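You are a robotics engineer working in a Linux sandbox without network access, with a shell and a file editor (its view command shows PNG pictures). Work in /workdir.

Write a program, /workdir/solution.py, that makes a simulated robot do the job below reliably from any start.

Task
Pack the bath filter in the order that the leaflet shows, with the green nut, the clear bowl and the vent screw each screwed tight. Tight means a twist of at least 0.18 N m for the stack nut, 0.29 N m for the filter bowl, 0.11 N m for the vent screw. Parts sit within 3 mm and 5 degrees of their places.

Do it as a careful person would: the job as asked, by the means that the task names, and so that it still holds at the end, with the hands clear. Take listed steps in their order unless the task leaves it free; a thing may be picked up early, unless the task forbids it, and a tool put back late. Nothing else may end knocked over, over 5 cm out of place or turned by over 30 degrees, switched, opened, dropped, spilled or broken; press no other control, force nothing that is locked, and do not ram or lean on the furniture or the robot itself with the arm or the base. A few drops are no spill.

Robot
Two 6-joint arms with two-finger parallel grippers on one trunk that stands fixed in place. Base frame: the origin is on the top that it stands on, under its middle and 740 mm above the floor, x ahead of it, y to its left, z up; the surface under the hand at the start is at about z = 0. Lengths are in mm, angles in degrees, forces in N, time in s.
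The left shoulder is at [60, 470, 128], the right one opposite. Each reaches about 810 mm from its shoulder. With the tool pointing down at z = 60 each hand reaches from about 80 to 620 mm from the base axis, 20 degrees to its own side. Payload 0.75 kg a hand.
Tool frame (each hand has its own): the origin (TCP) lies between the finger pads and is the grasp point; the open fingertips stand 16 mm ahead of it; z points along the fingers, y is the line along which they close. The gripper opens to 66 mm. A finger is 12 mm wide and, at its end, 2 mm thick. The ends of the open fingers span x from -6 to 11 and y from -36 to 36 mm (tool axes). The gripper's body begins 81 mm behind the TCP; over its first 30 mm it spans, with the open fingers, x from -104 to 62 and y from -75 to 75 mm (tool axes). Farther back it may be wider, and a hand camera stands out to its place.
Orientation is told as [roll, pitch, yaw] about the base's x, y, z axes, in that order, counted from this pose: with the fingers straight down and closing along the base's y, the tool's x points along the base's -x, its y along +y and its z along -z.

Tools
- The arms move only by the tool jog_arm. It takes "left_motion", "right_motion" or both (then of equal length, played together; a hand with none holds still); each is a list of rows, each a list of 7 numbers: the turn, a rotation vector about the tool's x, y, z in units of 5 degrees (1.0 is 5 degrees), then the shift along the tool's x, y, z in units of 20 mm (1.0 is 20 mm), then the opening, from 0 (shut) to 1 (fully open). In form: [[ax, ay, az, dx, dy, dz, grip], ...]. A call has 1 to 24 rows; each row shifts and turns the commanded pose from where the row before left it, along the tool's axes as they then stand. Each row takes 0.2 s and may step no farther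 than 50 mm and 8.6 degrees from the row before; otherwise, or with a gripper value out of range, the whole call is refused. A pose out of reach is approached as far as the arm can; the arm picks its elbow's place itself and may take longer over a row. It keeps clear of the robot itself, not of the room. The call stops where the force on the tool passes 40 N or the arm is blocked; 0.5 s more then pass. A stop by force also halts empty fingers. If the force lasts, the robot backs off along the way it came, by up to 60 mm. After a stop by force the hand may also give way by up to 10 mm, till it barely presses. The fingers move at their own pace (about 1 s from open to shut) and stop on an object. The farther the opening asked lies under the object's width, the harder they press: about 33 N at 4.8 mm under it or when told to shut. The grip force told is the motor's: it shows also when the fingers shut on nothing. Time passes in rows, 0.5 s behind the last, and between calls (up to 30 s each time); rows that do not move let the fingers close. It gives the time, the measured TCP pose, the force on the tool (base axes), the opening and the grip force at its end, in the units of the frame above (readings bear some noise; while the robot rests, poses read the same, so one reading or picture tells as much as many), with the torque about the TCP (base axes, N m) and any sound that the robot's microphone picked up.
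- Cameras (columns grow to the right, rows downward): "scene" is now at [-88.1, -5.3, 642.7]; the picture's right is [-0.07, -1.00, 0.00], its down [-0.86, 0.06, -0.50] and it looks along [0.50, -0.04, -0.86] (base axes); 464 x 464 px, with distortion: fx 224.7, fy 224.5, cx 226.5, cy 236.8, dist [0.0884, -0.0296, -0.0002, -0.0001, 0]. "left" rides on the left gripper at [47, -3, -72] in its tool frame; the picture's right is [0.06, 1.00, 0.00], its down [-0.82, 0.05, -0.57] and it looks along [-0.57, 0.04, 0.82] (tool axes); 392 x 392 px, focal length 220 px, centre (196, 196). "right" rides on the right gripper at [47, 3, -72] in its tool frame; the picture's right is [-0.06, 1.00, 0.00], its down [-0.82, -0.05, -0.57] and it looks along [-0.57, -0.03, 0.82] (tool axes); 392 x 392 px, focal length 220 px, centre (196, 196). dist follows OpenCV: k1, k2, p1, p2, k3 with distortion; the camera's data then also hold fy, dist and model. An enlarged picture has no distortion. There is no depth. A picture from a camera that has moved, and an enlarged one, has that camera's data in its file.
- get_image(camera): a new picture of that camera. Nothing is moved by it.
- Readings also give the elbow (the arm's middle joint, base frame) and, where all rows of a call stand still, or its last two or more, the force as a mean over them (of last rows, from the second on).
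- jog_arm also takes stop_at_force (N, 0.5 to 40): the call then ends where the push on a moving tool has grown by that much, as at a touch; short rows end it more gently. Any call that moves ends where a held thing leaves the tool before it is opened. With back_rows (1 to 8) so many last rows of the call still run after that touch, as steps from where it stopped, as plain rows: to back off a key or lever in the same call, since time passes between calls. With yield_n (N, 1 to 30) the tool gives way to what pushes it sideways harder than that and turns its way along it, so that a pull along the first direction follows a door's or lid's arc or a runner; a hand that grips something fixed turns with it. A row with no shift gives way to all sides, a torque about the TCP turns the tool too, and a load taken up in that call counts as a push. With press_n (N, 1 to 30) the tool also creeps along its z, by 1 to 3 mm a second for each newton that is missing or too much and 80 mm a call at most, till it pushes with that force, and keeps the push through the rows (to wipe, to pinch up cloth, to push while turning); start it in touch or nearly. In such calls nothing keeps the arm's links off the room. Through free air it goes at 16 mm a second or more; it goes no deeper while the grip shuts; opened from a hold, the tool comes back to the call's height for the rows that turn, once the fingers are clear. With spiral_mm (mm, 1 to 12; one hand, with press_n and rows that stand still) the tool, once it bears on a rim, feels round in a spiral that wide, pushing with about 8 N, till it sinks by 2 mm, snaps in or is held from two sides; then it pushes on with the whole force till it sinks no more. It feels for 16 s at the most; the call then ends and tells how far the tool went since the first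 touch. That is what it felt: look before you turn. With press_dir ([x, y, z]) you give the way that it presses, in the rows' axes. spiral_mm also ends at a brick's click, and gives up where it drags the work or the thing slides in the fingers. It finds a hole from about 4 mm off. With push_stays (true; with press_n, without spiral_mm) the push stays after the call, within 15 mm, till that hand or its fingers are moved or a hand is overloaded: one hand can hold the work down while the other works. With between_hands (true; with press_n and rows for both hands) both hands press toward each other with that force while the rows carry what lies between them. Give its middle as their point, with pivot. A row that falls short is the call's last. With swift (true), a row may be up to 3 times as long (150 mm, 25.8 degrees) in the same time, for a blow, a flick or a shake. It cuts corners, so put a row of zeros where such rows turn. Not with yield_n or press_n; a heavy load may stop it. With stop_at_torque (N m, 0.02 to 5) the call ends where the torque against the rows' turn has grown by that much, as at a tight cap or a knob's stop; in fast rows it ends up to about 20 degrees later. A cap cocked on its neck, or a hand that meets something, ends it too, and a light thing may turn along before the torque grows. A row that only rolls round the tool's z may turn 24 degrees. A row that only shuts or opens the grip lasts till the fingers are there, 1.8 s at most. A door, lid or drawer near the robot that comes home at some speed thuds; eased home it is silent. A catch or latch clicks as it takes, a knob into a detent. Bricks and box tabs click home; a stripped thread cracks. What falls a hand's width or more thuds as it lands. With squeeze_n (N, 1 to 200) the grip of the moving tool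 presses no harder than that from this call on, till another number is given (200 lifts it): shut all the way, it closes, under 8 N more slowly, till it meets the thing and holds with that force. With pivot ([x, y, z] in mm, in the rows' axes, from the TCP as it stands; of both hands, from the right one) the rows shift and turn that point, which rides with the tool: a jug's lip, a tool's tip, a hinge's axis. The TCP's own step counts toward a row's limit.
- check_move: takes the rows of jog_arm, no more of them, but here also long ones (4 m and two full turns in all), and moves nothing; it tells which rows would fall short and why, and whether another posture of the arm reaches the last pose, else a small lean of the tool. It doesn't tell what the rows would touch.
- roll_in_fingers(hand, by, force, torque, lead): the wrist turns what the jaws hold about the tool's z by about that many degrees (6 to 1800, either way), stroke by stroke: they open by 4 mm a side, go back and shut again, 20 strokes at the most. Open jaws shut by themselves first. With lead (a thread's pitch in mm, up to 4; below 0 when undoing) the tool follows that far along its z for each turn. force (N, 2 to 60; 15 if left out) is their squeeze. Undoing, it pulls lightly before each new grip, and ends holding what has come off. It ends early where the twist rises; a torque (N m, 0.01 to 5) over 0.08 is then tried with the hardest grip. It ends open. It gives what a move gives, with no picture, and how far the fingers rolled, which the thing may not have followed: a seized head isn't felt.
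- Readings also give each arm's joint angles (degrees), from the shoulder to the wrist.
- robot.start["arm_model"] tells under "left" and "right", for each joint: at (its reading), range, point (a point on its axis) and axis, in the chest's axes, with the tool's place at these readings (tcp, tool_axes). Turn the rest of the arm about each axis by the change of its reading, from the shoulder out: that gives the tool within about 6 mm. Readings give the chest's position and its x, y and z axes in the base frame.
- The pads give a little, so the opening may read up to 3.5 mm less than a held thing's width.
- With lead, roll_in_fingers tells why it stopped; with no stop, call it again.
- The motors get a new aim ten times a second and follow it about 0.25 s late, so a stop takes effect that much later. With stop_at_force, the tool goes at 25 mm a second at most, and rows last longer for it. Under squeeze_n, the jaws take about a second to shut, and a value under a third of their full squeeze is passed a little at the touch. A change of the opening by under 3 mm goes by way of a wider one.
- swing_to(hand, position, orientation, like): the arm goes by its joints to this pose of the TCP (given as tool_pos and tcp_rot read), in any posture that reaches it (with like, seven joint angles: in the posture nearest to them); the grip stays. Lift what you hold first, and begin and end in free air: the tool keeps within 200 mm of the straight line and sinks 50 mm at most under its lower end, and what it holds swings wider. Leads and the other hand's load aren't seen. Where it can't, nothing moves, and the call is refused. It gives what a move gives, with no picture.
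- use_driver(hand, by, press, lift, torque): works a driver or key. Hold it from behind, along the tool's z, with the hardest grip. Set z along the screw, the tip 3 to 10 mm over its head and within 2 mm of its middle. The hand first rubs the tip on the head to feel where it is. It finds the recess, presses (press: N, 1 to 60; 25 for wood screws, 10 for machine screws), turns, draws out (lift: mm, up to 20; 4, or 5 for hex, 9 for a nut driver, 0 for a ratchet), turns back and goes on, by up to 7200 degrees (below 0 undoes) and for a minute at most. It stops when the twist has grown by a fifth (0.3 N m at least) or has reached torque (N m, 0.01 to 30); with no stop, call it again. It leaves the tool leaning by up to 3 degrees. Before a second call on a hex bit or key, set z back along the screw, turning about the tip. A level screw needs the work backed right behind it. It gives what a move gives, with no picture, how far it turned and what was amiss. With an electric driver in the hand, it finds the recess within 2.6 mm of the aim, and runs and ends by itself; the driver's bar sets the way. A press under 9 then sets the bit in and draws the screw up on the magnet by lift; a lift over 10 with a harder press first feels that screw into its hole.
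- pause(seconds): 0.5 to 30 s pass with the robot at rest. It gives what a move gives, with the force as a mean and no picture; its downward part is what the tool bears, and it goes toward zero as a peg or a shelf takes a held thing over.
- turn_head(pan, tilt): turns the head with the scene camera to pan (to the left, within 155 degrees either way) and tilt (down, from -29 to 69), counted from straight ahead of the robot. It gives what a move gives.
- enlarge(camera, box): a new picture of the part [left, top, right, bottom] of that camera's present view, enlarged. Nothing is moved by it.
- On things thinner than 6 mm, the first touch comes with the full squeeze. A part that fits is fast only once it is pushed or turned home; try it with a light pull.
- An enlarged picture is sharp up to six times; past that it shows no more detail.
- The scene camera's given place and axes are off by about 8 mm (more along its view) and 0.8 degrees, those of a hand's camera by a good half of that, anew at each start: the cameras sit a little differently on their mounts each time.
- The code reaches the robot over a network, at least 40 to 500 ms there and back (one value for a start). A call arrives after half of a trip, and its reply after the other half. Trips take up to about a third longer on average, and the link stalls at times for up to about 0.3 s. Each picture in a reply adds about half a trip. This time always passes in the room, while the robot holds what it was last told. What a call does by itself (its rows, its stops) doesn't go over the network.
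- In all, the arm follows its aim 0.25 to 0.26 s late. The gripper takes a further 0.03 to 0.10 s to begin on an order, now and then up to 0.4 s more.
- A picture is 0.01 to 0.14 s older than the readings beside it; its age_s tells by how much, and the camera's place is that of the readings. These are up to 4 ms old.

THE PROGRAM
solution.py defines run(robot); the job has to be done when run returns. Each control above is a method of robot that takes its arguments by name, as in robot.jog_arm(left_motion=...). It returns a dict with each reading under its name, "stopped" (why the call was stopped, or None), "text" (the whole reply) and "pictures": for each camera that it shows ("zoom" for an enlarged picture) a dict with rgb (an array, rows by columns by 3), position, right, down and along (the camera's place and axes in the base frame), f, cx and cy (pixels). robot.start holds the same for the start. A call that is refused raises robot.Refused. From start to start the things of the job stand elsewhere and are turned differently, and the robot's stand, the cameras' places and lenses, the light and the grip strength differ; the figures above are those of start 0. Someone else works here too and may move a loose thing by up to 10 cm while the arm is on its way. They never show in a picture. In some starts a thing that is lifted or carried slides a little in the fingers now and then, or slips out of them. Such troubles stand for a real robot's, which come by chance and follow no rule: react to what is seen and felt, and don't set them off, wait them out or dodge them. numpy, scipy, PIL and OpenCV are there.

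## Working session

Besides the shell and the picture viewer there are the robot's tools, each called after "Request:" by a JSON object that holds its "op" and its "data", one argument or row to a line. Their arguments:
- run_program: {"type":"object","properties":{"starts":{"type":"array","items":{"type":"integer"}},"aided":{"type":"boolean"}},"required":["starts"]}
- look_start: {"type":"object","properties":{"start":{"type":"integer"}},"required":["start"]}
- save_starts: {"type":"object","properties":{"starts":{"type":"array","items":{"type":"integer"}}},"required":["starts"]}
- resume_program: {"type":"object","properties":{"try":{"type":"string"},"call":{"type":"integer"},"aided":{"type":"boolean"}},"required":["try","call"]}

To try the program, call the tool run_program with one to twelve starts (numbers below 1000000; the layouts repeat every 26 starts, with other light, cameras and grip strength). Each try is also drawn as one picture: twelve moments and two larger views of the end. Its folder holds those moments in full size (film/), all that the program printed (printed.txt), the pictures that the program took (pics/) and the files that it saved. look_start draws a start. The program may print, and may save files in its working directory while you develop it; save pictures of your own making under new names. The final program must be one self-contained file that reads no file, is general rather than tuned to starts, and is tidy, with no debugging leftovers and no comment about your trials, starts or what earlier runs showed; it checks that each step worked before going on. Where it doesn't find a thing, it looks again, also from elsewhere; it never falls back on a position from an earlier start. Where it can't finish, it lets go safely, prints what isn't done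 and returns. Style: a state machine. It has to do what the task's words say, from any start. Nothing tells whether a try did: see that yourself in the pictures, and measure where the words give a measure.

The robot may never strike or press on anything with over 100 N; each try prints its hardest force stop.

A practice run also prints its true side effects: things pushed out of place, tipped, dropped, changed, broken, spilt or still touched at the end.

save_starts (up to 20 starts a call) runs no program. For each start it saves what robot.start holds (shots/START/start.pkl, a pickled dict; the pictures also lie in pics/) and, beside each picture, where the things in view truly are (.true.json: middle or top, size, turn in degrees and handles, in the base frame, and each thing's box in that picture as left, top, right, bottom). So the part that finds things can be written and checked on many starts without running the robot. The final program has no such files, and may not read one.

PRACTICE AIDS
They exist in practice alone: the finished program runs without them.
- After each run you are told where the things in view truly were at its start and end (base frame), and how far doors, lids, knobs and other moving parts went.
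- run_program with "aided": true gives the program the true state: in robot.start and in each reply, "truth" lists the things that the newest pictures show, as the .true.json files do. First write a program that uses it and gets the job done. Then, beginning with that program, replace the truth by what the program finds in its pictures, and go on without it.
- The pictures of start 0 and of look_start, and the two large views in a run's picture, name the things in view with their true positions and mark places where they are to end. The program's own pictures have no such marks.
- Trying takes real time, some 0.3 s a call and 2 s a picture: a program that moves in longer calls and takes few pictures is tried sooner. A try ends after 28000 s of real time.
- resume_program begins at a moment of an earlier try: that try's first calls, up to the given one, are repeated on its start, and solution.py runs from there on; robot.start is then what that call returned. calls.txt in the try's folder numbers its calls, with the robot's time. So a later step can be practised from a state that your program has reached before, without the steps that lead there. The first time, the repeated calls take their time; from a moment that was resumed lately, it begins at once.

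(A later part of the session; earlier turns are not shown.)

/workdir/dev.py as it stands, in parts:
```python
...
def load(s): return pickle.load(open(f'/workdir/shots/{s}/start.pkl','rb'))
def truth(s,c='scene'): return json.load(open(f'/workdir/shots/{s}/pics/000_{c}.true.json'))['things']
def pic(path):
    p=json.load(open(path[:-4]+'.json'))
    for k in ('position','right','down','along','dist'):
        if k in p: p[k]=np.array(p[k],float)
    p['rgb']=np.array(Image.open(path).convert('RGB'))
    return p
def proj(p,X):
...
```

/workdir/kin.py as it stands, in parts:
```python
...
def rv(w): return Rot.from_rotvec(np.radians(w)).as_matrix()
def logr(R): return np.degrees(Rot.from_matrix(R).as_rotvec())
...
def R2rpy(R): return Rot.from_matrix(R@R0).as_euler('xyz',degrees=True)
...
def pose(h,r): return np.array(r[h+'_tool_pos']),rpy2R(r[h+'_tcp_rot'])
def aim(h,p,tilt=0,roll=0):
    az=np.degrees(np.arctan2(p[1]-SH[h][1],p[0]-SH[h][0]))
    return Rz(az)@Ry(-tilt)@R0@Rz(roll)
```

Request:
{"op": "run_program", "data": {
  "starts": [9]
}}

```text
start 9: the program ran to its end; ended at 180 s after 144 calls; force stops 0; side effects: none; picture: runs/010_start9/film.png
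truly, at the start (base frame, mm): seal ring middle [475.0, 100.0, 14.0], turned -90.0 degrees; grid disc middle [231.0, 147.0, 4.0], turned 56.0 degrees; felt pad middle [238.0, -236.0, 4.0], turned 90.0 degrees; grid disc middle [248.0, -12.0, 4.0], turned 163.0 degrees; carbon pad middle [304.0, -228.0, 4.0], turned -17.0 degrees; grid disc middle [319.0, -134.0, 4.0], turned -2.0 degrees; felt pad middle [413.0, -174.0, 4.0], turned -170.0 degrees; grid disc middle [131.0, 101.0, 4.0], turned -117.0 degrees; carbon pad middle [420.0, -276.0, 4.0], turned 90.0 degrees; grid disc middle [432.0, 228.0, 4.0], turned 126.0 degrees; felt pad middle [137.0, -159.0, 4.0], turned 98.0 degrees; press disc middle [459.0, -95.0, 4.0], turned -27.0 degrees; stack nut middle [374.0, 93.0, 7.0], turned 158.0 degrees; filter bowl middle [435.0, -367.0, 65.0], turned -24.0 degrees; vent screw middle [282.0, 69.0, 11.0], turned 0.0 degrees; trial strip middle [299.0, 292.0, 14.0], turned -93.0 degrees
truly, at the end (base frame, mm): seal ring middle [475.0, 100.0, 14.0], turned -90.0 degrees; grid disc middle [231.0, 147.0, 4.0], turned 56.0 degrees; felt pad middle [238.0, -236.0, 4.0], turned 90.0 degrees; grid disc middle [248.0, -12.0, 4.0], turned 163.0 degrees; carbon pad middle [304.0, -228.0, 4.0], turned -17.0 degrees; grid disc middle [319.0, -134.0, 4.0], turned -2.0 degrees; felt pad middle [413.0, -174.0, 4.0], turned -170.0 degrees; grid disc middle [131.0, 101.0, 4.0], turned -117.0 degrees; carbon pad middle [420.0, -276.0, 4.0], turned 90.0 degrees; grid disc middle [432.0, 228.0, 4.0], turned 126.0 degrees; felt pad middle [137.0, -159.0, 4.0], turned 98.0 degrees; press disc middle [459.0, -95.0, 4.0], turned -27.0 degrees; stack nut middle [374.0, 93.0, 7.0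], turned 158.0 degrees; filter bowl middle [435.0, -367.0, 65.0], turned -24.0 degrees; vent screw middle [282.0, 69.0, 11.0], turned 0.0 degrees; trial strip middle [299.0, 292.0, 14.0], turned -93.0 degrees
```

```bash
cd /workdir; cat runs/010*/out.txt
```

```text
0.3 1 {} sd of diffs [0.08 0.28 0.07 0.02 0.02 0.  ] y [-0.8 -1.  -0.3 -0.3 -0.5 -0.5 -0.8 -1.1 -0.3 -0.7 -0.9 -0.5 -0.8 -1.1]
0.7 1 {} sd of diffs [0.09 0.43 0.08 0.02 0.02 0.  ] y [-0.   0.  -0.7  0.3 -0.4 -0.3 -1.  -1.1 -1.1 -0.4 -1.1 -1.2 -0.7  0.2]
1.5 1 {} sd of diffs [0.1  0.51 0.1  0.01 0.02 0.04] y [-0.1 -0.6  0.1 -0.6 -0.9 -1.4 -0.6 -0.8 -0.9 -0.8 -1.2 -1.1 -2.3 -0.5]
3 1 {} sd of diffs [0.18 0.27 0.12 0.02 0.03 0.05] y [-1.1 -1.9 -1.1 -0.8 -0.8 -0.9 -1.2 -0.8 -0.6 -0.2 -0.8 -0.8 -0.9 -0.8]
6 1 {} sd of diffs [0.26 0.33 0.14 0.03 0.03 0.05] y [-0.1 -0.4 -0.5 -0.8 -1.  -0.6 -1.8 -1.7 -1.7 -1.4 -1.2 -1.5 -0.6 -0.3]
6 6 {} sd of diffs [0.26 0.46 0.23 0.02 0.03 0.04] y [-0.7 -0.9 -0.9  0.1 -1.4 -1.5 -0.8 -1.6 -1.2 -1.  -0.8 -1.6 -1.1 -1.1]
6 12 {} sd of diffs [0.2  0.36 0.38 0.03 0.06 0.05] y [-1.4 -1.1 -0.5 -0.1 -0.3 -0.5 -1.2 -1.7 -1.2 -1.1 -1.1 -0.6 -1.7 -1.3]
3 1 {'stop_at_force': 39} sd of diffs [0.17 0.29 0.1  0.02 0.04 0.05] y [-0.6 -0.6 -0.3 -0.1 -1.  -1.3 -0.3 -0.4 -0.5 -0.5 -0.7 -0.9 -0.7 -0.5]
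6 tail {} sd of diffs [0.35 0.24 0.27 0.03 0.03 0.06] y [-0.8 -0.8 -0.8 -0.9 -0.4 -0.7 -0.5 -1.2 -1.3 -1.  -1.2 -1.  -1.5 -1.1]
```

```bash
cd /workdir; cat > exp5.py <<'E'
np.set_printoptions(suppress=True,linewidth=200,precision=2)
def run(robot):
    h='right';f=open('out.txt','w')
    for w,d,tail in (([0,0,.3],[0,0,0],0),([0,0,1.5],[0,0,0],0),([0,0,.01],[0,3,0],0),([0,.2,0],[0,3,0],0),([0,0,1.],[0,3,0],0),([0,0,0],[3,0,0],0),([0,0,0],[0,0,-3],0),([0,0,0],[0,0,3],0),([.7,.7,.7],[3,3,-3],0),([.7,.7,.7],[3,3,-3],1)):
        p=np.array([320,-200,220.]);R=aim(h,p,15,0);w=np.array(w,float);d=np.array(d,float)
        robot.swing_to(hand=h,position=list(p),orientation=list(R2rpy(R)));E=[]
        for i in range(16):
            rows=[list(w/5)+list(d/20)+[1]];p=p+R@d;R=R@rv(w)
            if tail: rows.append([0,0,0,0,.01,0,1]);p=p+R[:,1]*.2
            r=robot.jog_arm(right_motion=rows)
            pm,Rm=pose(h,r);E.append(np.r_[R.T@(pm-p),logr(R.T@Rm)])
        E=np.array(E)[3:];print(w,d,tail,'sd of diffs',np.diff(E,axis=0).std(0)/2**.5,'mean',E.mean(0),file=f)
    f.close()
E
cat kin.py exp5.py > solution.py
```

```text
(no output)
```

Request:
{"op": "run_program", "data": {
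  "starts": [9]
}}

```text
start 9: the program ran to its end; ended at 160 s after 170 calls; force stops 0; side effects: none; picture: runs/011_start9/film.png
truly, at the start (base frame, mm): seal ring middle [475.0, 100.0, 14.0], turned -90.0 degrees; grid disc middle [231.0, 147.0, 4.0], turned 56.0 degrees; felt pad middle [238.0, -236.0, 4.0], turned 90.0 degrees; grid disc middle [248.0, -12.0, 4.0], turned 163.0 degrees; carbon pad middle [304.0, -228.0, 4.0], turned -17.0 degrees; grid disc middle [319.0, -134.0, 4.0], turned -2.0 degrees; felt pad middle [413.0, -174.0, 4.0], turned -170.0 degrees; grid disc middle [131.0, 101.0, 4.0], turned -117.0 degrees; carbon pad middle [420.0, -276.0, 4.0], turned 90.0 degrees; grid disc middle [432.0, 228.0, 4.0], turned 126.0 degrees; felt pad middle [137.0, -159.0, 4.0], turned 98.0 degrees; press disc middle [459.0, -95.0, 4.0], turned -27.0 degrees; stack nut middle [374.0, 93.0, 7.0], turned 158.0 degrees; filter bowl middle [435.0, -367.0, 65.0], turned -24.0 degrees; vent screw middle [282.0, 69.0, 11.0], turned 0.0 degrees; trial strip middle [299.0, 292.0, 14.0], turned -93.0 degrees
truly, at the end (base frame, mm): seal ring middle [475.0, 100.0, 14.0], turned -90.0 degrees; grid disc middle [231.0, 147.0, 4.0], turned 56.0 degrees; felt pad middle [238.0, -236.0, 4.0], turned 90.0 degrees; grid disc middle [248.0, -12.0, 4.0], turned 163.0 degrees; carbon pad middle [304.0, -228.0, 4.0], turned -17.0 degrees; grid disc middle [319.0, -134.0, 4.0], turned -2.0 degrees; felt pad middle [413.0, -174.0, 4.0], turned -170.0 degrees; grid disc middle [131.0, 101.0, 4.0], turned -117.0 degrees; carbon pad middle [420.0, -276.0, 4.0], turned 90.0 degrees; grid disc middle [432.0, 228.0, 4.0], turned 126.0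 degrees; felt pad middle [137.0, -159.0, 4.0], turned 98.0 degrees; press disc middle [459.0, -95.0, 4.0], turned -27.0 degrees; stack nut middle [374.0, 93.0, 7.0], turned 158.0 degrees; filter bowl middle [435.0, -367.0, 65.0], turned -24.0 degrees; vent screw middle [282.0, 69.0, 11.0], turned 0.0 degrees; trial strip middle [299.0, 292.0, 14.0], turned -93.0 degrees
```

```bash
cd /workdir; cat runs/011*/out.txt
```

```text
[0.  0.  0.3] [0. 0. 0.] 0 sd of diffs [0.35 0.32 0.09 0.09 0.1  0.14] mean [ 2.15 -0.24  8.29  0.08  1.43 -0.19]
[0.  0.  1.5] [0. 0. 0.] 0 sd of diffs [0.09 0.07 0.04 0.04 0.04 0.1 ] mean [ 2.34 -0.55  7.12  0.34  1.2  -0.21]
[0.   0.   0.01] [0. 3. 0.] 0 sd of diffs [0.11 0.37 0.14 0.02 0.04 0.05] mean [ 3.81 -1.11  6.26  0.12  1.08 -0.07]
[0.  0.2 0. ] [0. 3. 0.] 0 sd of diffs [0.32 0.43 0.38 0.08 0.13 0.06] mean [ 3.87 -0.72  5.98  0.16  0.95  0.08]
[0. 0. 1.] [0. 3. 0.] 0 sd of diffs [0.36 0.37 0.25 0.13 0.06 0.05] mean [ 3.82 -2.03  7.12  0.23  1.34 -0.14]
[0. 0. 0.] [3. 0. 0.] 0 sd of diffs [0.34 0.12 0.41 0.   0.05 0.  ] mean [ 1.08 -0.2   7.18  0.12  1.25  0.08]
[0. 0. 0.] [ 0.  0. -3.] 0 sd of diffs [0.29 0.14 0.28 0.   0.06 0.  ] mean [ 4.19  0.17 13.11  0.12  1.84  0.08]
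[0. 0. 0.] [0. 0. 3.] 0 sd of diffs [0.35 0.16 0.43 0.   0.03 0.  ] mean [1.29 0.03 0.56 0.12 0.31 0.08]
[0.7 0.7 0.7] [ 3.  3. -3.] 0 sd of diffs [0.3  0.55 0.6  0.09 0.11 0.12] mean [ 2.97 -0.06  9.15  0.18  1.38 -0.25]
[0.7 0.7 0.7] [ 3.  3. -3.] 1 sd of diffs [0.27 0.43 0.73 0.11 0.08 0.13] mean [ 2.77 -0.24  8.73  0.24  1.33 -0.21]
```

```bash
cd /workdir; cat > an7.py <<'E'
from dev import *
import collections
np.set_printoptions(suppress=True,linewidth=160,precision=2)
S=collections.defaultdict(list);W=[]
for s in range(26):
    d=load(s)
    for c in ('scene','left','right'):
        P=d['pictures'][c];a=P['rgb'].astype(float)
        g=np.stack(np.meshgrid(np.arange(150,500,10.),np.arange(-350,220,10.),[0.]),-1).reshape(-1,3);uv=proj(P,g).astype(int)
        m=(uv.min(1)>0)&(uv.max(1)<a.shape[0])&((g-P['position'])@P['along']>0);v=a[uv[m,1],uv[m,0]];v=v[v.mean(1)>60]
        if len(v)<200: continue
        w=np.median(v,0);W.append(np.r_[w,np.percentile(v.mean(1)/w.mean(),[20,80])])
        if c=='scene': continue
        for t in truth(s,c):
            b=t['box']
            if min(b)<2 or max(b)>390 or b[3]>150 and not 120<b[0]<240: continue
            x,y=(b[0]+b[2])/2,(b[1]+b[3])/2;rx,ry=(b[2]-b[0])/2,(b[3]-b[1])/2
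            th=np.arange(24)/24*6.283;k=.88 if t['name']=='seal ring' else .55
            S[t['name']].append(np.median(a[(y+k*ry*np.sin(th)).astype(int),(x+k*rx*np.cos(th)).astype(int)],0)/w)
W=np.array(W);print('table',W.min(0),np.median(W,0),W.max(0))
for k,v in S.items(): print(k,len(v),np.percentile(v,[5,50,95],axis=0).round(2).tolist())
for f,pts in (('runs/004_start6/pics/008_zoom.png',{'table':(100,350),'wood':(230,165),'woodside':(245,205),'headfront':(120,50),'felt':(110,200),'feltside':(133,241)}),('runs/004_start6/pics/007_zoom.png',{'table':(280,250),'ring':(225,101),'rest':(215,130),'rest2':(275,160),'top':(400,300),'boss':(430,260),'nut':(58,112),'nutside':(68,138),'vent':(293,402),'ventside':(293,423)}),('runs/004_start6/pics/009_zoom.png',{'table':(60,250),'bowl':(260,190),'bowltop':(270,130),'bowlfoot':(205,312),'inside':(215,270),'nipple':(280,141),'press':(115,130),'pressside':(130,161),'leaflet':(180,20)})):
    a=pic(f)['rgb'].astype(float);w=a[pts['table'][1],pts['table'][0]];print({k:(a[v,u]/w).round(2).tolist() for k,(u,v) in pts.items()})
E
python3 an7.py
```

```text
Traceback (most recent call last):
  File "/workdir/an7.py", line 15, in <module>
    b=t['box']
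      ~^^^^^^^
KeyError: 'box'
```

```bash
cd /workdir; sed -i "s/b=t\['box'\]/b=t.get('box',[0,0,0,0])/" an7.py; python3 an7.py
```

```text
table [101.   105.   100.     0.63   1.04] [140.   141.   137.     0.85   1.08] [190.   190.   188.     0.94   1.15]
grid disc 85 [[0.36, 0.53, 0.85], [0.46, 0.64, 1.0], [0.6, 0.73, 1.12]]
felt pad 43 [[1.33, 1.26, 1.21], [1.44, 1.39, 1.34], [1.55, 1.47, 1.43]]
trial strip 22 [[0.86, 0.75, 0.82], [1.02, 0.97, 0.95], [1.15, 1.12, 1.1]]
carbon pad 28 [[0.36, 0.35, 0.37], [0.39, 0.37, 0.39], [0.42, 0.41, 0.43]]
press disc 15 [[1.39, 1.06, 0.33], [1.45, 1.12, 0.38], [1.52, 1.16, 0.59]]
stack nut 20 [[0.4, 0.75, 0.51], [0.47, 0.82, 0.59], [0.74, 0.98, 0.84]]
vent screw 24 [[1.1, 0.38, 0.35], [1.22, 0.5, 0.49], [1.34, 0.62, 0.62]]
filter bowl 7 [[0.81, 0.84, 0.87], [0.88, 0.93, 0.96], [0.94, 0.97, 0.99]]
seal ring 19 [[0.73, 0.47, 0.37], [0.8, 0.52, 0.43], [0.86, 0.56, 0.47]]
trial rack 1 [[1.21, 1.2, 1.35], [1.21, 1.2, 1.35], [1.21, 1.2, 1.35]]
{'table': [1.0, 1.0, 1.0], 'wood': [0.86, 0.65, 0.5], 'woodside': [0.65, 0.5, 0.36], 'headfront': [0.79, 0.76, 0.76], 'felt': [1.33, 1.26, 1.23], 'feltside': [0.79, 0.75, 0.71]}
{'table': [1.0, 1.0, 1.0], 'ring': [0.82, 0.49, 0.39], 'rest': [0.42, 0.31, 0.19], 'rest2': [0.67, 0.52, 0.35], 'top': [0.77, 0.77, 0.83], 'boss': [0.76, 0.76, 0.83], 'nut': [0.35, 0.8, 0.51], 'nutside': [0.25, 0.54, 0.34], 'vent': [1.24, 0.44, 0.42], 'ventside': [0.95, 0.31, 0.29]}
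{'table': [1.0, 1.0, 1.0], 'bowl': [0.77, 0.85, 0.88], 'bowltop': [0.84, 0.9, 0.95], 'bowlfoot': [0.42, 0.42, 0.43], 'inside': [0.64, 0.66, 0.67], 'nipple': [0.47, 0.46, 0.47], 'press': [1.28, 0.96, 0.23], 'pressside': [0.72, 0.53, 0.16], 'leaflet': [1.34, 1.27, 1.26]}
```

```bash
cd /workdir; mkdir -p src; cat > src/a_geometry.py <<'E'
"""Packs the bath filter.

Lengths are in mm and angles in degrees. "True" poses lie in the frame of the bench, as the
cameras see it; "read" poses are what the motors report. A calibration made from the first
pictures turns the one into the other.
"""
from dataclasses import dataclass, field

import cv2
import numpy as np
from scipy import ndimage
from scipy.optimize import least_squares
from scipy.spatial.transform import Rotation

# ---------------------------------------------------------------------------- geometry

UP = np.array([0.0, 0.0, 1.0])
TOOL_DOWN = np.diag([-1.0, 1.0, -1.0])
HANDS = ("right", "left")
SHOULDER = {"left": np.array([60.0, 470.0, 128.0]), "right": np.array([60.0, -470.0, 128.0])}
UPPER_ARM = np.array([59.6, 0.0, 300.0])
FOREARM = 300.0
WRIST_TO_TCP = 200.0
FINGERTIP = 16.0
FULL_OPENING = 66.0


def norm(v):
    return np.linalg.norm(v, axis=-1)


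def unit(v):
    return v / norm(v)[..., None]


def turn(vector):
    """The rotation matrix of a rotation vector."""
    return cv2.Rodrigues(np.radians(np.asarray(vector, float)))[0]


def turn_vector(matrix):
    return np.degrees(Rotation.from_matrix(matrix).as_rotvec())


def about_y(angle):
    c, s = np.cos(np.radians(angle)), np.sin(np.radians(angle))
    return np.array([[c, 0, s], [0, 1, 0], [-s, 0, c]])


def about_z(angle):
    c, s = np.cos(np.radians(angle)), np.sin(np.radians(angle))
    return np.array([[c, -s, 0], [s, c, 0], [0, 0, 1]])


def bearing(v):
    return np.degrees(np.arctan2(v[1], v[0]))


def angle_between(a, b):
    return np.degrees(np.arccos(np.clip(unit(a) @ unit(b), -1, 1)))


def at_height(point, z):
    return np.array([point[0], point[1], z], float)


def leaning(heading, lean):
    """Tool axes with the fingers pointing down and by `lean` toward `heading`, camera behind."""
    return about_z(heading) @ about_y(-lean) @ TOOL_DOWN


def chain(hand, q):
    """Elbow, wrist, TCP, tool axes and the three pitch axes at the six joint angles q."""
    upper = about_z(q[0]) @ about_y(q[1])
    fore = upper @ about_y(q[2])
    rolled = fore @ about_z(q[3])
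    tool = rolled @ about_y(q[4]) @ about_z(q[5])
    elbow = SHOULDER[hand] + upper @ UPPER_ARM
    wrist = elbow + FOREARM * fore[:, 2]
    return elbow, wrist, wrist + WRIST_TO_TCP * tool[:, 2], tool, (upper[:, 1], fore[:, 1], rolled[:, 1])


def forward(hand, q):
    return chain(hand, q)[2:4]


def inverse(hand, p, axes):
    """Joint angles for a pose, elbow up; a pose too far gives the stretched arm."""
    w = p - WRIST_TO_TCP * axes[:, 2] - SHOULDER[hand]
    upper = norm(UPPER_ARM)
    crank = np.degrees(np.arctan2(UPPER_ARM[0], UPPER_ARM[2]))
    bend = np.arccos(np.clip((w @ w - upper ** 2 - FOREARM ** 2) / (2 * upper * FOREARM), -1, 1))
    rise = np.arctan2(np.hypot(w[0], w[1]), w[2]) - np.arctan2(FOREARM * np.sin(bend), upper + FOREARM * np.cos(bend))
    q = [bearing(w), np.degrees(rise) - crank, np.degrees(bend) + crank]
    m = (about_z(q[0]) @ about_y(q[1] + q[2])).T @ axes
    wrist = np.arctan2(m[1, 2], m[0, 2]), np.arccos(np.clip(m[2, 2], -1, 1)), np.arctan2(m[2, 1], -m[2, 0])
    return np.r_[q, np.degrees(wrist)]


def gravity_load(hand, q):
    """Rough torques (N m) that the arm's own weight puts on its joints."""
    elbow, wrist, _, tool, pitch = chain(hand, q)
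    shoulder = SHOULDER[hand]
    masses = np.array([0.8, 0.7, 0.9])
    centres = np.array([(shoulder + elbow) / 2, (elbow + wrist) / 2, wrist + 80 * tool[:, 2]])
    load = np.zeros(6)
    for k, (joint, pivot) in enumerate(((1, shoulder), (2, elbow), (4, wrist))):
        arm = masses[k:] @ (centres[k:] - pivot)
        load[joint] = 0.00981 * (arm[0] * pitch[k][1] - arm[1] * pitch[k][0])
    return load
E
cat > src/b_vision.py <<'E'


# ---------------------------------------------------------------------------- the parts


@dataclass(frozen=True)
class Shape:
    """A round part; `low` and `high` are the heights of its body as it lies loose."""
    radius: float
    low: float
    high: float
    count: int = 1

    @property
    def half(self):
        return (self.high - self.low) / 2

    @property
    def middle(self):
        return (self.high + self.low) / 2


SHAPES = {
    "seal ring": Shape(29, 12, 16),
    "grid disc": Shape(21, 0, 8, 5),
    "felt pad": Shape(21, 0, 8, 3),
    "carbon pad": Shape(21, 0, 8, 2),
    "press disc": Shape(21, 0, 8),
    "stack nut": Shape(13.9, 0, 14),
    "filter bowl": Shape(28, 0, 14),
    "vent screw": Shape(11.9, 7, 21),
}
RING_BORE = 24.0

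# The part of the bench on which the things of the job may lie.
BENCH_X = (-10.0, 620.0)
BENCH_Y = (-560.0, 320.0)

# ---------------------------------------------------------------------------- pictures

# A finger's outline in the tool frame: x, y beyond the pad, z.
FINGER = np.array([[x, y, z] for z, xs, ys in ((16, (-6, 6), (0, 2.5)), (-55, (-31, 31), (0, 22)))
                   for x in xs for y in ys], float)


class View:
    """One picture, with colours relative to the bench's, and the camera that took it."""

    def __init__(self, picture, camera, arm=None):
        self.camera = camera
        self.rgb = picture["rgb"].astype(np.float32)
        self.size = self.rgb.shape[0]
        self.focal = np.array([picture["f"], picture.get("fy", picture["f"])])
        self.centre = np.array([picture["cx"], picture["cy"]])
        self.dist = picture.get("dist")
        self.told = (np.array(picture["position"], float),
                     np.array([picture[k] for k in ("right", "down", "along")], float).T)
        self.eye, self.axes = self.told
        self.joints = None if arm is None else arm.joints_of_camera(*self.told)
        self.opening = None if arm is None else arm.opening
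        self.tool = None
        self.colour = None
        self.cues = {}

    def local(self, points):
        return (points - self.eye) @ self.axes

    def project(self, points):
        c = self.local(points)
        xy = c[..., :2] / np.maximum(c[..., 2:], 1e-3)
        if self.dist is not None:
            r2 = np.minimum((xy ** 2).sum(-1, keepdims=True), 3.0)
            xy = xy * (1 + self.dist[0] * r2 + self.dist[1] * r2 ** 2)
        return xy * self.focal + self.centre

    def pixels_per_mm(self, point):
        return self.focal[0] / max(self.local(point)[2], 1.0)

    def inside(self, uv, margin=2):
        return (uv.min(-1) > margin) & (uv.max(-1) < self.size - margin)

    @staticmethod
    def sample(image, uv):
        uv = (np.clip(uv, -10, 5000) - 0.5).astype(np.float32)
        flat = uv if uv.ndim == 3 else uv.reshape(1, -1, 2)
        out = cv2.remap(image, flat[..., 0], flat[..., 1], cv2.INTER_LINEAR, borderMode=cv2.BORDER_REPLICATE)
        return out.reshape(uv.shape[:-1] + image.shape[2:])

    def finger_mask(self, margin):
        """1 where this camera's own fingers are, grown by `margin` mm."""
        mask = np.zeros((self.size, self.size), np.uint8)
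        if self.tool is not None:
            p, axes = self.tool
            for side in (-1, 1):
                corners = p + ((FINGER + [0, self.opening / 2, 0]) * [1, side, 1]) @ axes.T
                hull = cv2.convexHull(np.clip(self.project(corners), -3e4, 3e4).astype(np.int32))
                cv2.fillConvexPoly(mask, hull, 1)
            grow = int(margin * self.pixels_per_mm(p))
            mask = (cv2.distanceTransform(1 - mask, cv2.DIST_L2, 3) <= grow).astype(np.uint8)
        return mask

    def bench_colour(self):
        """The bench's colour in this picture, or None where too little of it shows."""
        grid = np.stack(np.meshgrid(np.arange(80, 500, 5.0), np.arange(-400, 250, 5.0), [0.0]), -1).reshape(-1, 3)
        uv = self.project(grid)
        values = self.sample(self.rgb, uv[self.inside(uv)]) if self.inside(uv).sum() > 300 else np.zeros((0, 3))
        values = values[(values.mean(1) > 65) & (np.ptp(values, axis=1) < 0.22 * values.mean(1))]
        return np.median(values, axis=0) if len(values) > 250 else None

    def balance(self, bench):
        self.colour = cv2.GaussianBlur(self.rgb, (0, 0), 0.7) / bench.astype(np.float32)
        self.cues = {}

    def cue(self, kind):
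        """How much each pixel has the colour of that kind of part: about 1 on it, 0 on the bench."""
        if kind not in self.cues:
            r, g, b = np.moveaxis(self.colour, 2, 0)
            light = (r + g + b) / 3
            scale = light + 0.15
            rules = {
                "grid disc": lambda: (b - r) / scale / 0.62,
                "felt pad": lambda: (self.colour.min(2) - 1) / 0.33,
                "carbon pad": lambda: (1 - self.colour.max(2)) / 0.6,
                "filter bowl": lambda: (1 - self.colour.max(2)) / 0.55,
                "press disc": lambda: (g - b - 0.3 * np.abs(r - 1.3 * g)) / scale / 0.65,
                "stack nut": lambda: (g - np.maximum(r, b)) / scale / 0.32,
                "vent screw": lambda: (r - g - 1.5 * np.abs(g - b)) / scale / 0.8,
                "seal ring": lambda: (r - g - np.abs(g - b)) / scale / 0.27,
            }
            self.cues[kind] = np.clip(rules[kind](), -1.5, 1.5).astype(np.float32)
        return self.cues[kind]


@dataclass
class Outline:
    """Points of a model's edges, the edges' directions, and the way from the thing outward."""
    points: np.ndarray
    along: np.ndarray
    outward: np.ndarray

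    def __add__(self, other):
        return Outline(*(np.vstack(pair) for pair in zip(self.fields(), other.fields())))

    def __getitem__(self, chosen):
        return Outline(*(values[chosen] for values in self.fields()))

    def fields(self):
        return self.points, self.along, self.outward


def circle(radius, z, count=48):
    a = (np.arange(count) + 0.5) * 2 * np.pi / count
    out = np.stack([np.cos(a), np.sin(a), 0 * a], -1)
    return Outline(radius * out + [0, 0, z], np.cross(UP, out), out)


def facing(outline, eye):
    return ((eye - outline.points) * outline.outward).sum(1) > 0


def flanks(radius, low, high, eye, count=8):
    """The two lines along which an upright cylinder on the z axis ends, as seen from `eye`."""
    spread = np.degrees(np.arccos(min(radius / max(norm(eye[:2]), 1e-6), 1.0)))
    out = np.repeat([about_z(bearing(eye) + side * spread)[:, 0] for side in (-1, 1)], count, axis=0)
    heights = np.tile(np.linspace(low, high, count), 2)
    return Outline(radius * out + heights[:, None] * UP, np.tile(UP, (2 * count, 1)), out)


def part_outline(kind, eye):
    """The edges at which a part's colour ends, in its own frame, as seen from `eye`."""
    shape = SHAPES[kind]
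    top, bottom = circle(shape.radius, shape.half), circle(shape.radius, -shape.half)
    if kind == "felt pad":
        return top
    near = facing(top, eye)
    outline = bottom[near] if kind == "filter bowl" else top[~near] + bottom[near]
    if shape.half > 5 and norm(eye[:2]) > 0.35 * eye[2]:
        outline += flanks(shape.radius, -0.6 * shape.half, 0.6 * shape.half, eye, 4)
    if kind == "seal ring":
        bore = circle(RING_BORE, shape.half)[near] + circle(RING_BORE, -shape.half)[~near]
        outline += Outline(bore.points, bore.along, -bore.outward)
    return outline


def trace(view, image, points, along, outward, reach, signed=True):
    """Looks across each projected edge for the place where `image` falls most steeply.

    Gives the places found, the directions looked in, and the height of the step there.
    """
    uv = view.project(points)
    tangent = view.project(points + 0.05 * along) - uv
    normal = unit(tangent[:, ::-1] * [1, -1] + 1e-12)
    normal *= np.where(((view.project(points + 0.05 * outward) - uv) * normal).sum(1) < 0, -1, 1)[:, None]
    step = 0.5
    offsets = step * np.arange(-np.ceil(reach / step) - 4, np.ceil(reach / step) + 5)
    profile = view.sample(image, uv[:, None] + offsets[None, :, None] * normal[:, None])
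    blur = max(1.5, 0.25 * reach)
    slope = -ndimage.gaussian_filter1d(profile, blur, axis=1, order=1, mode="nearest")
    slope = slope if signed else norm(slope.reshape(len(uv), len(offsets), -1))
    favoured = slope * np.exp(-0.4 * (offsets / reach) ** 2)
    rows, best = np.arange(len(uv)), favoured[:, 3:-3].argmax(1) + 3
    before, peak, after = (slope[rows, best + k] for k in (-1, 0, 1))
    shift = np.clip(0.5 * (before - after) / np.minimum(before - 2 * peak + after, -1e-6), -1, 1)
    return uv + (offsets[best] + step * shift)[:, None] * normal, normal, peak * 2.5 * np.hypot(blur, 2.0)


def solve(residual, x, prior, scale, rounds=4):
    """A few robust Gauss-Newton steps; `prior` gives each unknown's spread about zero."""
    for _ in range(rounds):
        r = residual(x)
        jacobian = np.stack([(residual(x + 0.01 * e) - r) / 0.01 for e in np.eye(len(x))], 1)
        weight = 1 / (1 + (r / scale) ** 2) / scale ** 2
        normal = jacobian.T @ (weight[:, None] * jacobian) + np.diag(1 / prior ** 2)
        x = x - np.linalg.solve(normal, jacobian.T @ (weight * r) + x / prior ** 2)
    return x


@dataclass
class Fit:
    """A part's middle and axis as found in one picture, with the share of its outline seen and matched."""
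    kind: str
    centre: np.ndarray
    axis: np.ndarray
    visible: float
    support: float


def fit_part(view, kind, centre, axis=UP, reach=4.0, spread=(8.0, 8.0, 8.0), tilt=0.01, hidden=None):
    """Moves a part's outline onto the edges in a picture, starting `reach` mm off at most."""
    frame = turn(unit(np.cross(UP, axis) + 1e-12) * angle_between(UP, axis))
    prior = np.r_[spread, tilt, tilt]
    x = np.zeros(5)

    def pose(x):
        return centre + x[:3], turn([x[3], x[4], 0]) @ frame

    ppm = view.pixels_per_mm(centre)
    fine = max(1.3, 0.3 * ppm)
    for span in np.geomspace(max(reach * ppm, fine), fine, 4):
        origin, axes = pose(x)
        outline = part_outline(kind, (view.eye - origin) @ axes)
        total = len(outline.points)
        uv = view.project(origin + outline.points @ axes.T)
        shown = view.inside(uv)
        if hidden is not None:
            shown &= view.sample(hidden, uv) == 0
        if shown.sum() < 10:
            return None
        outline = outline[shown]
        found, normal, height = trace(view, view.cue(kind), origin + outline.points @ axes.T,
                                      outline.along @ axes.T, outline.outward @ axes.T, span)
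        strong = height > 0.22
        if strong.sum() < 8:
            return None

        def misfit(x):
            origin, axes = pose(x)
            return ((view.project(origin + outline.points[strong] @ axes.T) - found[strong]) * normal[strong]).sum(1)

        x = solve(misfit, x, prior, 0.35 * span, 3)
    origin, axes = pose(x)
    return Fit(kind, origin, axes[:, 2], shown.sum() / total, (np.abs(misfit(x)) < 0.6 * fine).sum() / shown.sum())


def from_above(view, image, z, xs, ys):
    """The picture laid on the level plane at height z, and where it is valid."""
    grid = np.stack(np.meshgrid(xs, ys, [z], indexing="ij"), -1)[:, :, 0]
    uv = view.project(grid)
    rays = grid - view.eye
    valid = view.inside(uv) & (-rays[..., 2] > 0.3 * norm(rays)) & (view.local(grid)[..., 2] < view.focal[0] / 0.42)
    valid &= view.sample(view.finger_mask(3.0), uv) == 0
    return view.sample(image, uv), valid


def masked_mean(image, valid, kernel):
    """Mean of the valid pixels under the kernel, and their share of it."""
    kernel = kernel.astype(np.float32) / kernel.sum()
    share = cv2.filter2D(valid.astype(np.float32), -1, kernel, borderType=cv2.BORDER_CONSTANT)
    total = cv2.filter2D(np.where(valid, image, 0).astype(np.float32), -1, kernel, borderType=cv2.BORDER_CONSTANT)
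    return total / np.maximum(share, 0.05), share


def find_parts(view, kinds=SHAPES, around=None, within=None):
    """The loose parts that a picture shows lying on the bench."""
    cell = 2.0
    xs, ys = np.arange(*BENCH_X, cell), np.arange(*BENCH_Y, cell)
    if around is not None:
        xs, ys = (np.arange(c - within - 40, c + within + 40, cell) for c in around[:2])
    distance = cell * np.hypot(*np.mgrid[-22:23, -22:23])
    hidden = view.finger_mask(2.0)
    found = []
    for kind in kinds:
        shape = SHAPES[kind]
        z = shape.high if kind == "felt pad" else shape.middle
        cue, valid = from_above(view, np.clip(view.cue(kind), -0.3, 1.1), z, xs, ys)
        inner = RING_BORE if kind == "seal ring" else 0
        body, share = masked_mean(cue, valid, (distance >= inner) & (distance < shape.radius - 0.5))
        rim, _ = masked_mean(cue, valid, (distance > shape.radius + 3) & (distance < shape.radius + 10))
        score = np.where((share > 0.55) & (body > 0.42), body - np.maximum(rim, -0.1), 0)
        peaks = np.argwhere((score > 0.3) & (score == ndimage.maximum_filter(score, 15)))
        for i, j in sorted(peaks, key=lambda ij: -score[tuple(ij)])[:12]:
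            guess = np.array([xs[i], ys[j], shape.middle])
            loose = 0.06 * norm(guess - view.eye)
            fit = fit_part(view, kind, guess, spread=(loose,) * 3, hidden=hidden)
            if fit and fit.visible > 0.55 and fit.support > 0.6 and norm(fit.centre - guess) < 2 * loose:
                found.append(fit)
    return found


def on_level(eye, point, z):
    """Where the ray from the eye through the point meets the level z."""
    return eye + (point - eye) * (z - eye[2]) / (point[2] - eye[2])
E
cat > src/c_calib.py <<'E'


# ---------------------------------------------------------------------------- calibration


class ArmModel:
    """How an arm's true pose differs from the read one, and where its camera truly sits."""

    # Joint offsets, give of the three pitch joints per N m, shift and turn of the camera on its mount.
    SPREAD = np.r_[1.5, 1.5, 2.0, 2.0, 2.5, 2.5, 0.15, 0.15, 1.0, 6.0, 6.0, 6.0, 0.4, 0.4, 0.4]

    def __init__(self, hand):
        self.hand = hand
        side = 1 if hand == "right" else -1
        along, right = unit(np.array([-0.5741, -0.0343 * side, 0.8181])), np.array([-0.0597 * side, 0.9982, 0])
        down = unit(np.cross(along, right))
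        self.mount = np.array([47.5, 2.87 * side, -71.5]), np.stack([np.cross(down, along), down, along], 1)
        self.values = np.zeros(len(self.SPREAD))

    def joint_error(self, q, values=None):
        values = self.values if values is None else values
        error = values[:6].copy()
        error[[1, 2, 4]] += values[6:9] * gravity_load(self.hand, q)[[1, 2, 4]]
        return error

    def true_pose(self, q, values=None):
        return forward(self.hand, q + self.joint_error(q, values))

    def joints_for(self, p, axes):
        """The read joint angles at which the tool truly has this pose."""
        q = inverse(self.hand, p, axes)
        return q - self.joint_error(q - self.values[:6])

    def camera(self, p, axes, values=None):
        values = self.values if values is None else values
        return p + axes @ (self.mount[0] + values[9:12]), axes @ turn(values[12:15]) @ self.mount[1]

    def place(self, view, values=None):
        view.tool = self.true_pose(view.joints, values)
        view.eye, view.axes = self.camera(*view.tool, values)


class SceneModel:
    """How the scene camera's true place differs from the told one."""

    SPREAD = np.r_[8.0, 8.0, 10.0, 0.8, 0.8, 0.8]

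    def __init__(self):
        self.values = np.zeros(6)

    def place(self, view, values=None):
        values = self.values if values is None else values
        view.eye, view.axes = view.told[0] + view.told[1] @ values[:3], view.told[1] @ turn(values[3:])


@dataclass(eq=False)
class Sighting:
    """A part's middle in the frame of the camera that saw it."""
    view: View
    kind: str
    local: np.ndarray
    quality: float

    def spot(self):
        return on_level(self.view.eye, self.view.eye + self.view.axes @ self.local, SHAPES[self.kind].middle)


@dataclass(eq=False)
class Part:
    kind: str
    centre: np.ndarray
    sightings: list = field(default_factory=list)


def sight(view, **where):
    return [Sighting(view, fit.kind, view.local(fit.centre), fit.visible * fit.support)
            for fit in find_parts(view, **where)]


def adjust(models, parts):
    """Fits the cameras' errors and the parts' places to all sightings together."""
    parts = [part for part in parts if len({s.view for s in part.sightings}) > 1]
    pairs = [(i, s) for i, part in enumerate(parts) for s in part.sightings]
    views = list({s.view: None for _, s in pairs})
    which_part = np.array([i for i, _ in pairs])
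    which_view = np.array([views.index(s.view) for _, s in pairs])
    seen = np.array([s.local for _, s in pairs])
    ray = unit(seen)
    across = unit(np.cross(ray, [0, 1, 0]))
    sigma = np.array([(0.12 + 0.3 / s.view.focal[0] * s.local[2]) / s.quality ** 2
                      * (3 if s.kind in ("filter bowl", "seal ring") else 1) for _, s in pairs])
    whiten = np.stack([across, np.cross(ray, across), ray * (sigma / (0.02 * norm(seen)))[:, None]], 1)
    whiten /= sigma[:, None, None]
    ends = np.cumsum([0] + [len(m.values) for m in models.values()])
    spans = {name: slice(a, b) for name, a, b in zip(models, ends, ends[1:])}
    spread = np.concatenate([m.SPREAD for m in models.values()])
    heights = np.array([[SHAPES[part.kind].middle] for part in parts])
    placed = {}

    def residual(x):
        for name, model in models.items():
            if not np.array_equal(placed.get(name), x[spans[name]]):
                placed[name] = x[spans[name]].copy()
                for view in views:
                    if view.camera == name:
                        model.place(view, placed[name])
        centres = np.hstack([x[ends[-1]:].reshape(-1, 2), heights])[which_part]
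        eyes, axes = np.array([v.eye for v in views])[which_view], np.array([v.axes for v in views])[which_view]
        error = np.einsum("nij,nj->ni", whiten, np.einsum("ni,nij->nj", centres - eyes, axes) - seen)
        size = np.maximum(norm(error), 1e-6)
        tempered = error * (np.sqrt(4 * np.log1p(size ** 2 / 4)) / size)[:, None]
        return np.r_[tempered.ravel(), x[:ends[-1]] / spread]

    start = np.concatenate([m.values for m in models.values()] + [part.centre[:2] for part in parts])
    result = least_squares(residual, start, method="trf", max_nfev=25, diff_step=None)
    for name, model in models.items():
        model.values = result.x[spans[name]]
    for part, xy, z in zip(parts, result.x[ends[-1]:].reshape(-1, 2), heights):
        part.centre = np.r_[xy, z]
    return norm(residual(result.x)[:3 * len(pairs)].reshape(-1, 3))


def common_shift(sightings, parts):
    """The shift that lays most of one picture's sightings on known parts."""
    gaps = np.array([(part.centre - s.spot())[:2] for s in sightings for part in parts if part.kind == s.kind]
                    or np.zeros((0, 2)))
    gaps = gaps[norm(gaps) < 70]
    if not len(gaps):
        return np.zeros(3)
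    close = norm(gaps[:, None] - gaps[None]) < 14
    return np.r_[gaps[close[np.argmax(close.sum(1) - norm(gaps) / 100)]].mean(0), 0]


def gather(sightings, parts, gate, shift=0.0, add=True):
    """Adds each sighting to the nearest part of its kind, or makes a new part of it."""
    for s in sightings:
        spot = s.spot() + shift
        near = min((p for p in parts if p.kind == s.kind), key=lambda p: norm(p.centre - spot), default=None)
        if near and norm(near.centre - spot) < gate:
            near.sightings.append(s)
        elif add:
            parts.append(Part(s.kind, spot, [s]))


def calibrate(models, views):
    """Calibrates all cameras from pictures of the loose parts; gives these and the typical misfit."""
    parts = []
    for view in views:
        models[view.camera].place(view)
        if view.camera == "scene":
            gather(sight(view), parts, 15)
    for view in views:
        if view.camera != "scene":
            sightings = sight(view)
            gather(sightings, parts, 22, common_shift(sightings, parts), add=False)
    adjust(models, parts)
    sightings = []
    for view in views:
        models[view.camera].place(view)
        sightings += sight(view)
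    sightings.sort(key=lambda s: -s.quality)
    for gate in (15, 8):
        parts = []
        gather(sightings, parts, gate)
        misfit = adjust(models, parts)
        for view in views:
            models[view.camera].place(view)
    return parts, misfit
E
cat > t_cal.py <<'E'
import sys,time,pickle
exec(''.join(open(f'src/{f}.py').read() for f in ('a_geometry','b_vision','c_calib')))
import dev,kin
np.set_printoptions(suppress=True,linewidth=180,precision=2)
class FakeArm:
    opening=66
    def __init__(s,m): s.m=m
    def joints_of_camera(s,eye,axes):
        R=axes@s.m.mount[1].T; return inverse(s.m.hand,eye-R@s.m.mount[0],R)
def getviews(run,n=18):
    log=pickle.load(open(run+'/log.pkl','rb'))
    models={'scene':SceneModel(),'right':ArmModel('right'),'left':ArmModel('left')}
    views=[View(log[0][1]['pictures']['scene'],'scene')]
    views[0].focal=views[0].focal
    for h in HANDS: views+=[View(e[4]['pictures'][h],h,FakeArm(models[h])) for e in log[1:] if e[0]==h][:n]
    for v in views:
        models[v.camera].place(v);c=v.bench_colour()
        v.balance(c if c is not None else last);last=c if c is not None else last
    P=log[0][1]['pictures']['scene']
    return models,views,log[0][1]['truth']
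if __name__=='__main__':
  for run in sys.argv[1:]:
    models,views,T=getviews(run);t=time.time()
    T=[x for x in T if x['name'] in SHAPES]
    import builtins
    _s=sight
    def sight(view,**k):
        if view.camera=='scene':
            rng=np.random.default_rng(0)
            return [Sighting(view,x['name'],view.local(at_height(np.array(x['centre'])+[8,-5,0],SHAPES[x['name']].middle)),0.5) for x in T]
        return _s(view,**k)
    parts,mis=calibrate(models,views);sight=_s
    print(run,'time',round(time.time()-t,1),'misfit',np.percentile(mis,[50,90,99]),len(mis))
    for k,m in models.items(): print(k,m.values)
    for p in parts:
        e=min(((p.centre-x['centre'])[:2] for x in T if x['name']==p.kind),key=norm)
        print(f'   {p.kind[:6]} {len(p.sightings)} {np.mean([s.quality for s in p.sightings]):.2f}',e if norm(e)<10 else ('FALSE',p.centre.round()),end=';')
    print()
    pickle.dump((models,views,parts),open(run+'/cal.pkl','wb'))
E
python3 t_cal.py runs/006_start6 runs/006_start9 runs/006_start24
```

```text
runs/006_start6 time 59.2 misfit [0.89 2.33 2.89] 230
scene [-4.88  7.48 -7.94 -0.55 -0.08  1.37]
right [-1.68 -0.98  0.29  2.08  2.38 -1.43  0.07  0.01  0.45 -0.78  4.76  1.28 -0.37  0.05 -0.05]
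left [-1.01 -0.3   0.34 -0.06 -1.8  -1.05  0.02 -0.06  0.07 -7.93 -2.96  5.15 -0.16 -0.21 -0.01]
   felt p 31 0.92 [-0.51 -2.37];   carbon 21 0.89 [-2.33 -5.89];   felt p 22 0.94 [-3.03 -2.28];   felt p 13 0.88 [-5.56 -3.06];   grid d 16 0.95 [ 1.58 -3.01];   grid d 20 0.94 [-1.74 -1.56];   grid d 12 0.80 [ 0.66 -1.08];   press  11 0.91 [-3.77 -7.17];   carbon 1 1.00 ('FALSE', array([162., 219.,   4.]));   carbon 9 0.87 [-2.08  0.35];   grid d 20 0.91 [ 2.78 -5.36];   vent s 23 0.96 [ 0.18 -3.15];   grid d 9 0.85 [ 2.15 -0.42];   seal r 15 0.87 [ 2.01 -6.79];   stack  3 0.69 [ 5.2  -6.61];   carbon 1 0.79 ('FALSE', array([ 436., -183.,    4.]));   filter 1 0.74 ('FALSE', array([585., -12.,   7.]));   filter 1 0.72 ('FALSE', array([589., -37.,   7.]));   filter 3 0.67 ('FALSE', array([585., -26.,   7.]));   filter 2 0.56 ('FALSE', array([466., 122.,   7.]));   filter 1 0.50 [-4.14 -3.33];   filter 1 0.48 ('FALSE', array([ 446., -103.,    7.]));   carbon 1 0.35 ('FALSE', array([494., 244.,   4.]));Traceback (most recent call last):
  File "/workdir/t_cal.py", line 32, in <module>
    parts,mis=calibrate(models,views);sight=_s
              ~~~~~~~~~^^^^^^^^^^^^^^
  File "<string>", line 576, in calibrate
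  File "/workdir/t_cal.py", line 31, in sight
    return _s(view,**k)
  File "<string>", line 499, in sight
  File "<string>", line 414, in find_parts
  File "<string>", line 356, in fit_part
  File "<string>", line 196, in sample
cv2.error: OpenCV(4.12.0) /io/opencv/modules/imgproc/src/imgwarp.cpp:1703: error: (-215:Assertion failed) !_map1.empty() in function 'remap'
```

```bash
cd /workdir; python3 - <<'E'
s=open('src/b_vision.py').read()
s=s.replace("""        total = len(outline.points)
""","""        total = len(outline.points)
        if total < 10:
            return None
""")
s=s.replace("""    "filter bowl": Shape(28, 0, 14),\n""","")
s=s.replace("""                "filter bowl": lambda: (1 - self.colour.max(2)) / 0.55,\n""","")
s=s.replace("""bottom[near] if kind == "filter bowl" else top[~near] + bottom[near]""","top[~near] + bottom[near]")
open('src/b_vision.py','w').write(s)
s=open('src/c_calib.py').read()
s=s.replace('s.kind in ("filter bowl", "seal ring")','s.kind == "seal ring"')
open('src/c_calib.py','w').write(s)
E
OMP_NUM_THREADS=1 python3 -m cProfile -s tottime t_cal.py runs/006_start9 | head -24 | cut -c1-400
```

```text
runs/006_start9 time 55.7 misfit [1.4  2.6  2.86] 225
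scene [ -4.44   9.77 -11.77  -0.91  -0.64  -0.86]
right [ 0.59  0.08 -0.04  0.87 -0.48  0.11 -0.02 -0.02 -0.12  5.19  0.85 -8.66  0.07  0.13  0.  ]
left [-0.83  1.2  -0.23  5.31  3.53 -5.65 -0.08  0.04 -0.36  2.09  4.9   1.37 -0.21 -0.02 -0.16]
   grid d 20 0.93 [-2.32  4.31];   grid d 28 0.95 [-4.82  3.7 ];   felt p 15 0.95 [-1.47  5.43];   felt p 12 0.96 [-1.23  2.69];   carbon 16 0.92 [-0.72  4.13];   press  18 0.77 [-2.17  7.04];   felt p 12 0.91 [-2.49  1.72];   grid d 10 0.97 [-6.54  3.46];   vent s 22 0.98 [-5.51  4.56];   carbon 10 0.91 [-0.32  4.9 ];   stack  11 0.88 [-4.92  6.17];   grid d 19 0.96 [-7.19  4.24];   grid d 15 0.9
         5332147 function calls (5313823 primitive calls) in 56.784 seconds

   Ordered by: internal time

   ncalls  tottime  percall  cumtime  percall filename:lineno(function)
     2016   18.954    0.009   18.954    0.009 {filter2D}
   132128    8.472    0.000    8.472    0.000 {method 'reduce' of 'numpy.ufunc' objects}
    91101    3.600    0.000    5.490    0.000 <string>:177(project)
    93641    3.231    0.000    3.231    0.000 <string>:174(local)
      504    1.184    0.002   18.900    0.038 <string>:375(from_above)
     9103    1.147    0.000    1.147    0.000 {remap}
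    20956    1.138    0.000    1.169    0.000 shape_base.py:380(stack)
    73292    1.121    0.000    3.464    0.000 <string>:366(misfit)
   105641    1.119    0.000    1.119    0.000 {Rodrigues}
    51912    0.859    0.000    2.774    0.000 <string>:72(chain)
       72    0.745    0.010   50.207    0.697 <string>:393(find_parts)
    15997    0.719    0.000    2.508    0.000 _linalg.py:2623(norm)
   156644    0.718    0.000    0.985    0.000 <string>:50(about_z)
     4016    0.693    0.000    4.882    0.001 <string>:315(solve)
```

```bash
cd /workdir; cat > t_model.py <<'E'
from t_cal import *
import os
def data(run):
    if os.path.exists(run+'/sight.pkl'): return pickle.load(open(run+'/sight.pkl','rb'))
    models,views,T=getviews(run);T=[x for x in T if x['name'] in SHAPES]
    parts=[Part(x['name'],at_height(x['centre'],SHAPES[x['name']].middle)) for x in T]
    for p in parts: p.sightings.append(Sighting(views[0],p.kind,views[0].local(p.centre),1.))
    for rep in range(2):
        for p in parts: p.sightings=p.sightings[:1]
        for v in views[1:]:
            models[v.camera].place(v);S=sight(v);gather(S,parts,15,common_shift(S,parts),add=False)
        adjust(models,parts)
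    out=[(s.view.camera,views.index(s.view),s.view.joints,i,s.local,s.quality,s.kind) for i,p in enumerate(parts) for s in p.sightings[1:]]
    D=(out,[at_height(x['centre'],SHAPES[x['name']].middle) for x in T]);pickle.dump(D,open(run+'/sight.pkl','wb'));return D
def fit(D,h,ext,show=False):
    out,L=D;S=[o for o in out if o[0]==h and o[5]>.8 and o[6]!='seal ring'];L=np.array(L)
    vs=sorted({o[1] for o in S});Q={o[1]:o[2] for o in S};wv=np.array([vs.index(o[1]) for o in S]);wp=np.array([o[3] for o in S]);seen=np.array([o[4] for o in S])
    G=[gravity_load(h,Q[v]) for v in vs];m=ArmModel(h)
    sizes={'base':3,'btilt':2,'links':3,'play':3,'gain':6,'focal':1,'twist':4,'wristoff':3,'roll':2,'sin':12,'tcpw':3}
    idx={};n=15
    for e in ext: idx[e]=slice(n,n+sizes[e]);n+=sizes[e]
    def res(x,raw=False):
        g=lambda k:x[idx[k]] if k in idx else np.zeros(sizes[k])
        E=[];A=[]
        for v,gl in zip(vs,G):
            q=Q[v].copy();dq=x[:6].copy();dq[[1,2,4]]+=x[6:9]*gl[[1,2,4]]
            R=forward(h,q)[1];tq=-R[2,1]
            dq[4]+=g('play')[0]*np.tanh(gl[4]/.03);dq[5]+=g('play')[1]*np.tanh(tq/.05)+g('play')[2]*tq
            dq+=g('gain')*q/100+g('sin')[:6]*np.sin(np.radians(q))+g('sin')[6:]*np.cos(np.radians(q))
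            q=q+dq;tw=g('twist')
            up=turn([*g('btilt'),0])@about_z(q[0])@turn([tw[0],0,0])@about_y(q[1]);fo=up@turn([tw[1],0,tw[2]])@about_y(q[2]);ro=fo@about_z(q[3]);t5=ro@about_y(q[4])@turn([tw[3],0,0]);R=t5@about_z(q[5])
            p=SHOULDER[h]+g('base')+up@(UPPER_ARM+[0,0,g('links')[0]])+fo@[g('links')[2],0,300+g('links')[1]]+t5@g('wristoff')+200*R[:,2]+about_z(q[0])@g('tcpw')
            e,a=m.camera(p,R,x[:15]);E.append(e);A.append(a)
        c=np.einsum('ni,nij->nj',(L+np.c_[x[n:].reshape(-1,2),np.zeros(len(L))])[wp]-np.array(E)[wv],np.array(A)[wv])
        d=(c[:,:2]/c[:,2:]*(1+g('focal')/100)-seen[:,:2]/seen[:,2:])*220
        if raw: return d,norm(c)/norm(seen)-1
        return np.r_[d.ravel()/.2,x[:15]/m.SPREAD/2,x[15:n]/8,x[n:]/.3]
    s=least_squares(res,np.zeros(n+2*len(L)),loss='soft_l1',max_nfev=20);d,r=res(s.x,True)
    if show: print('   ',s.x[:15],{k:s.x[i] for k,i in idx.items()},'range err %',(100*np.median(r)).round(2),(100*r.std()).round(2))
    return round(float(np.median(norm(d))),2)
if __name__=='__main__':
  Ds=[data(r) for r in ('runs/006_start6','runs/006_start9','runs/006_start24')]
  for ext in eval(sys.argv[1]):
    print(ext,[fit(D,h,ext,len(sys.argv)>2) for D in Ds for h in HANDS],flush=True)
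E
OMP_NUM_THREADS=1 timeout 570 python3 t_model.py "[[],['base'],['btilt'],['links'],['play'],['gain'],['focal'],['twist'],['wristoff'],['tcpw']]"
```

```text
[] [0.23, 0.24, 0.15, 0.8, 0.15, 0.28]
['base'] [0.22, 0.31, 0.15, 2.68, 0.15, 0.19]
['btilt'] [0.22, 0.22, 0.15, 0.84, 0.14, 0.24]
['links'] [0.26, 0.25, 0.14, 1.15, 0.15, 0.22]
['play'] [0.24, 0.24, 0.14, 3.1, 0.14, 0.98]
['gain'] [0.23, 0.21, 0.13, 1.42, 0.14, 0.22]
['focal'] [0.26, 0.23, 0.15, 2.08, 0.15, 0.28]
['twist'] [0.21, 0.25, 0.13, 2.59, 0.14, 0.26]
['wristoff'] [0.28, 0.23, 0.12, 1.29, 0.15, 0.31]
['tcpw'] [0.3, 0.25, 0.12, 1.06, 0.14, 0.9]
```

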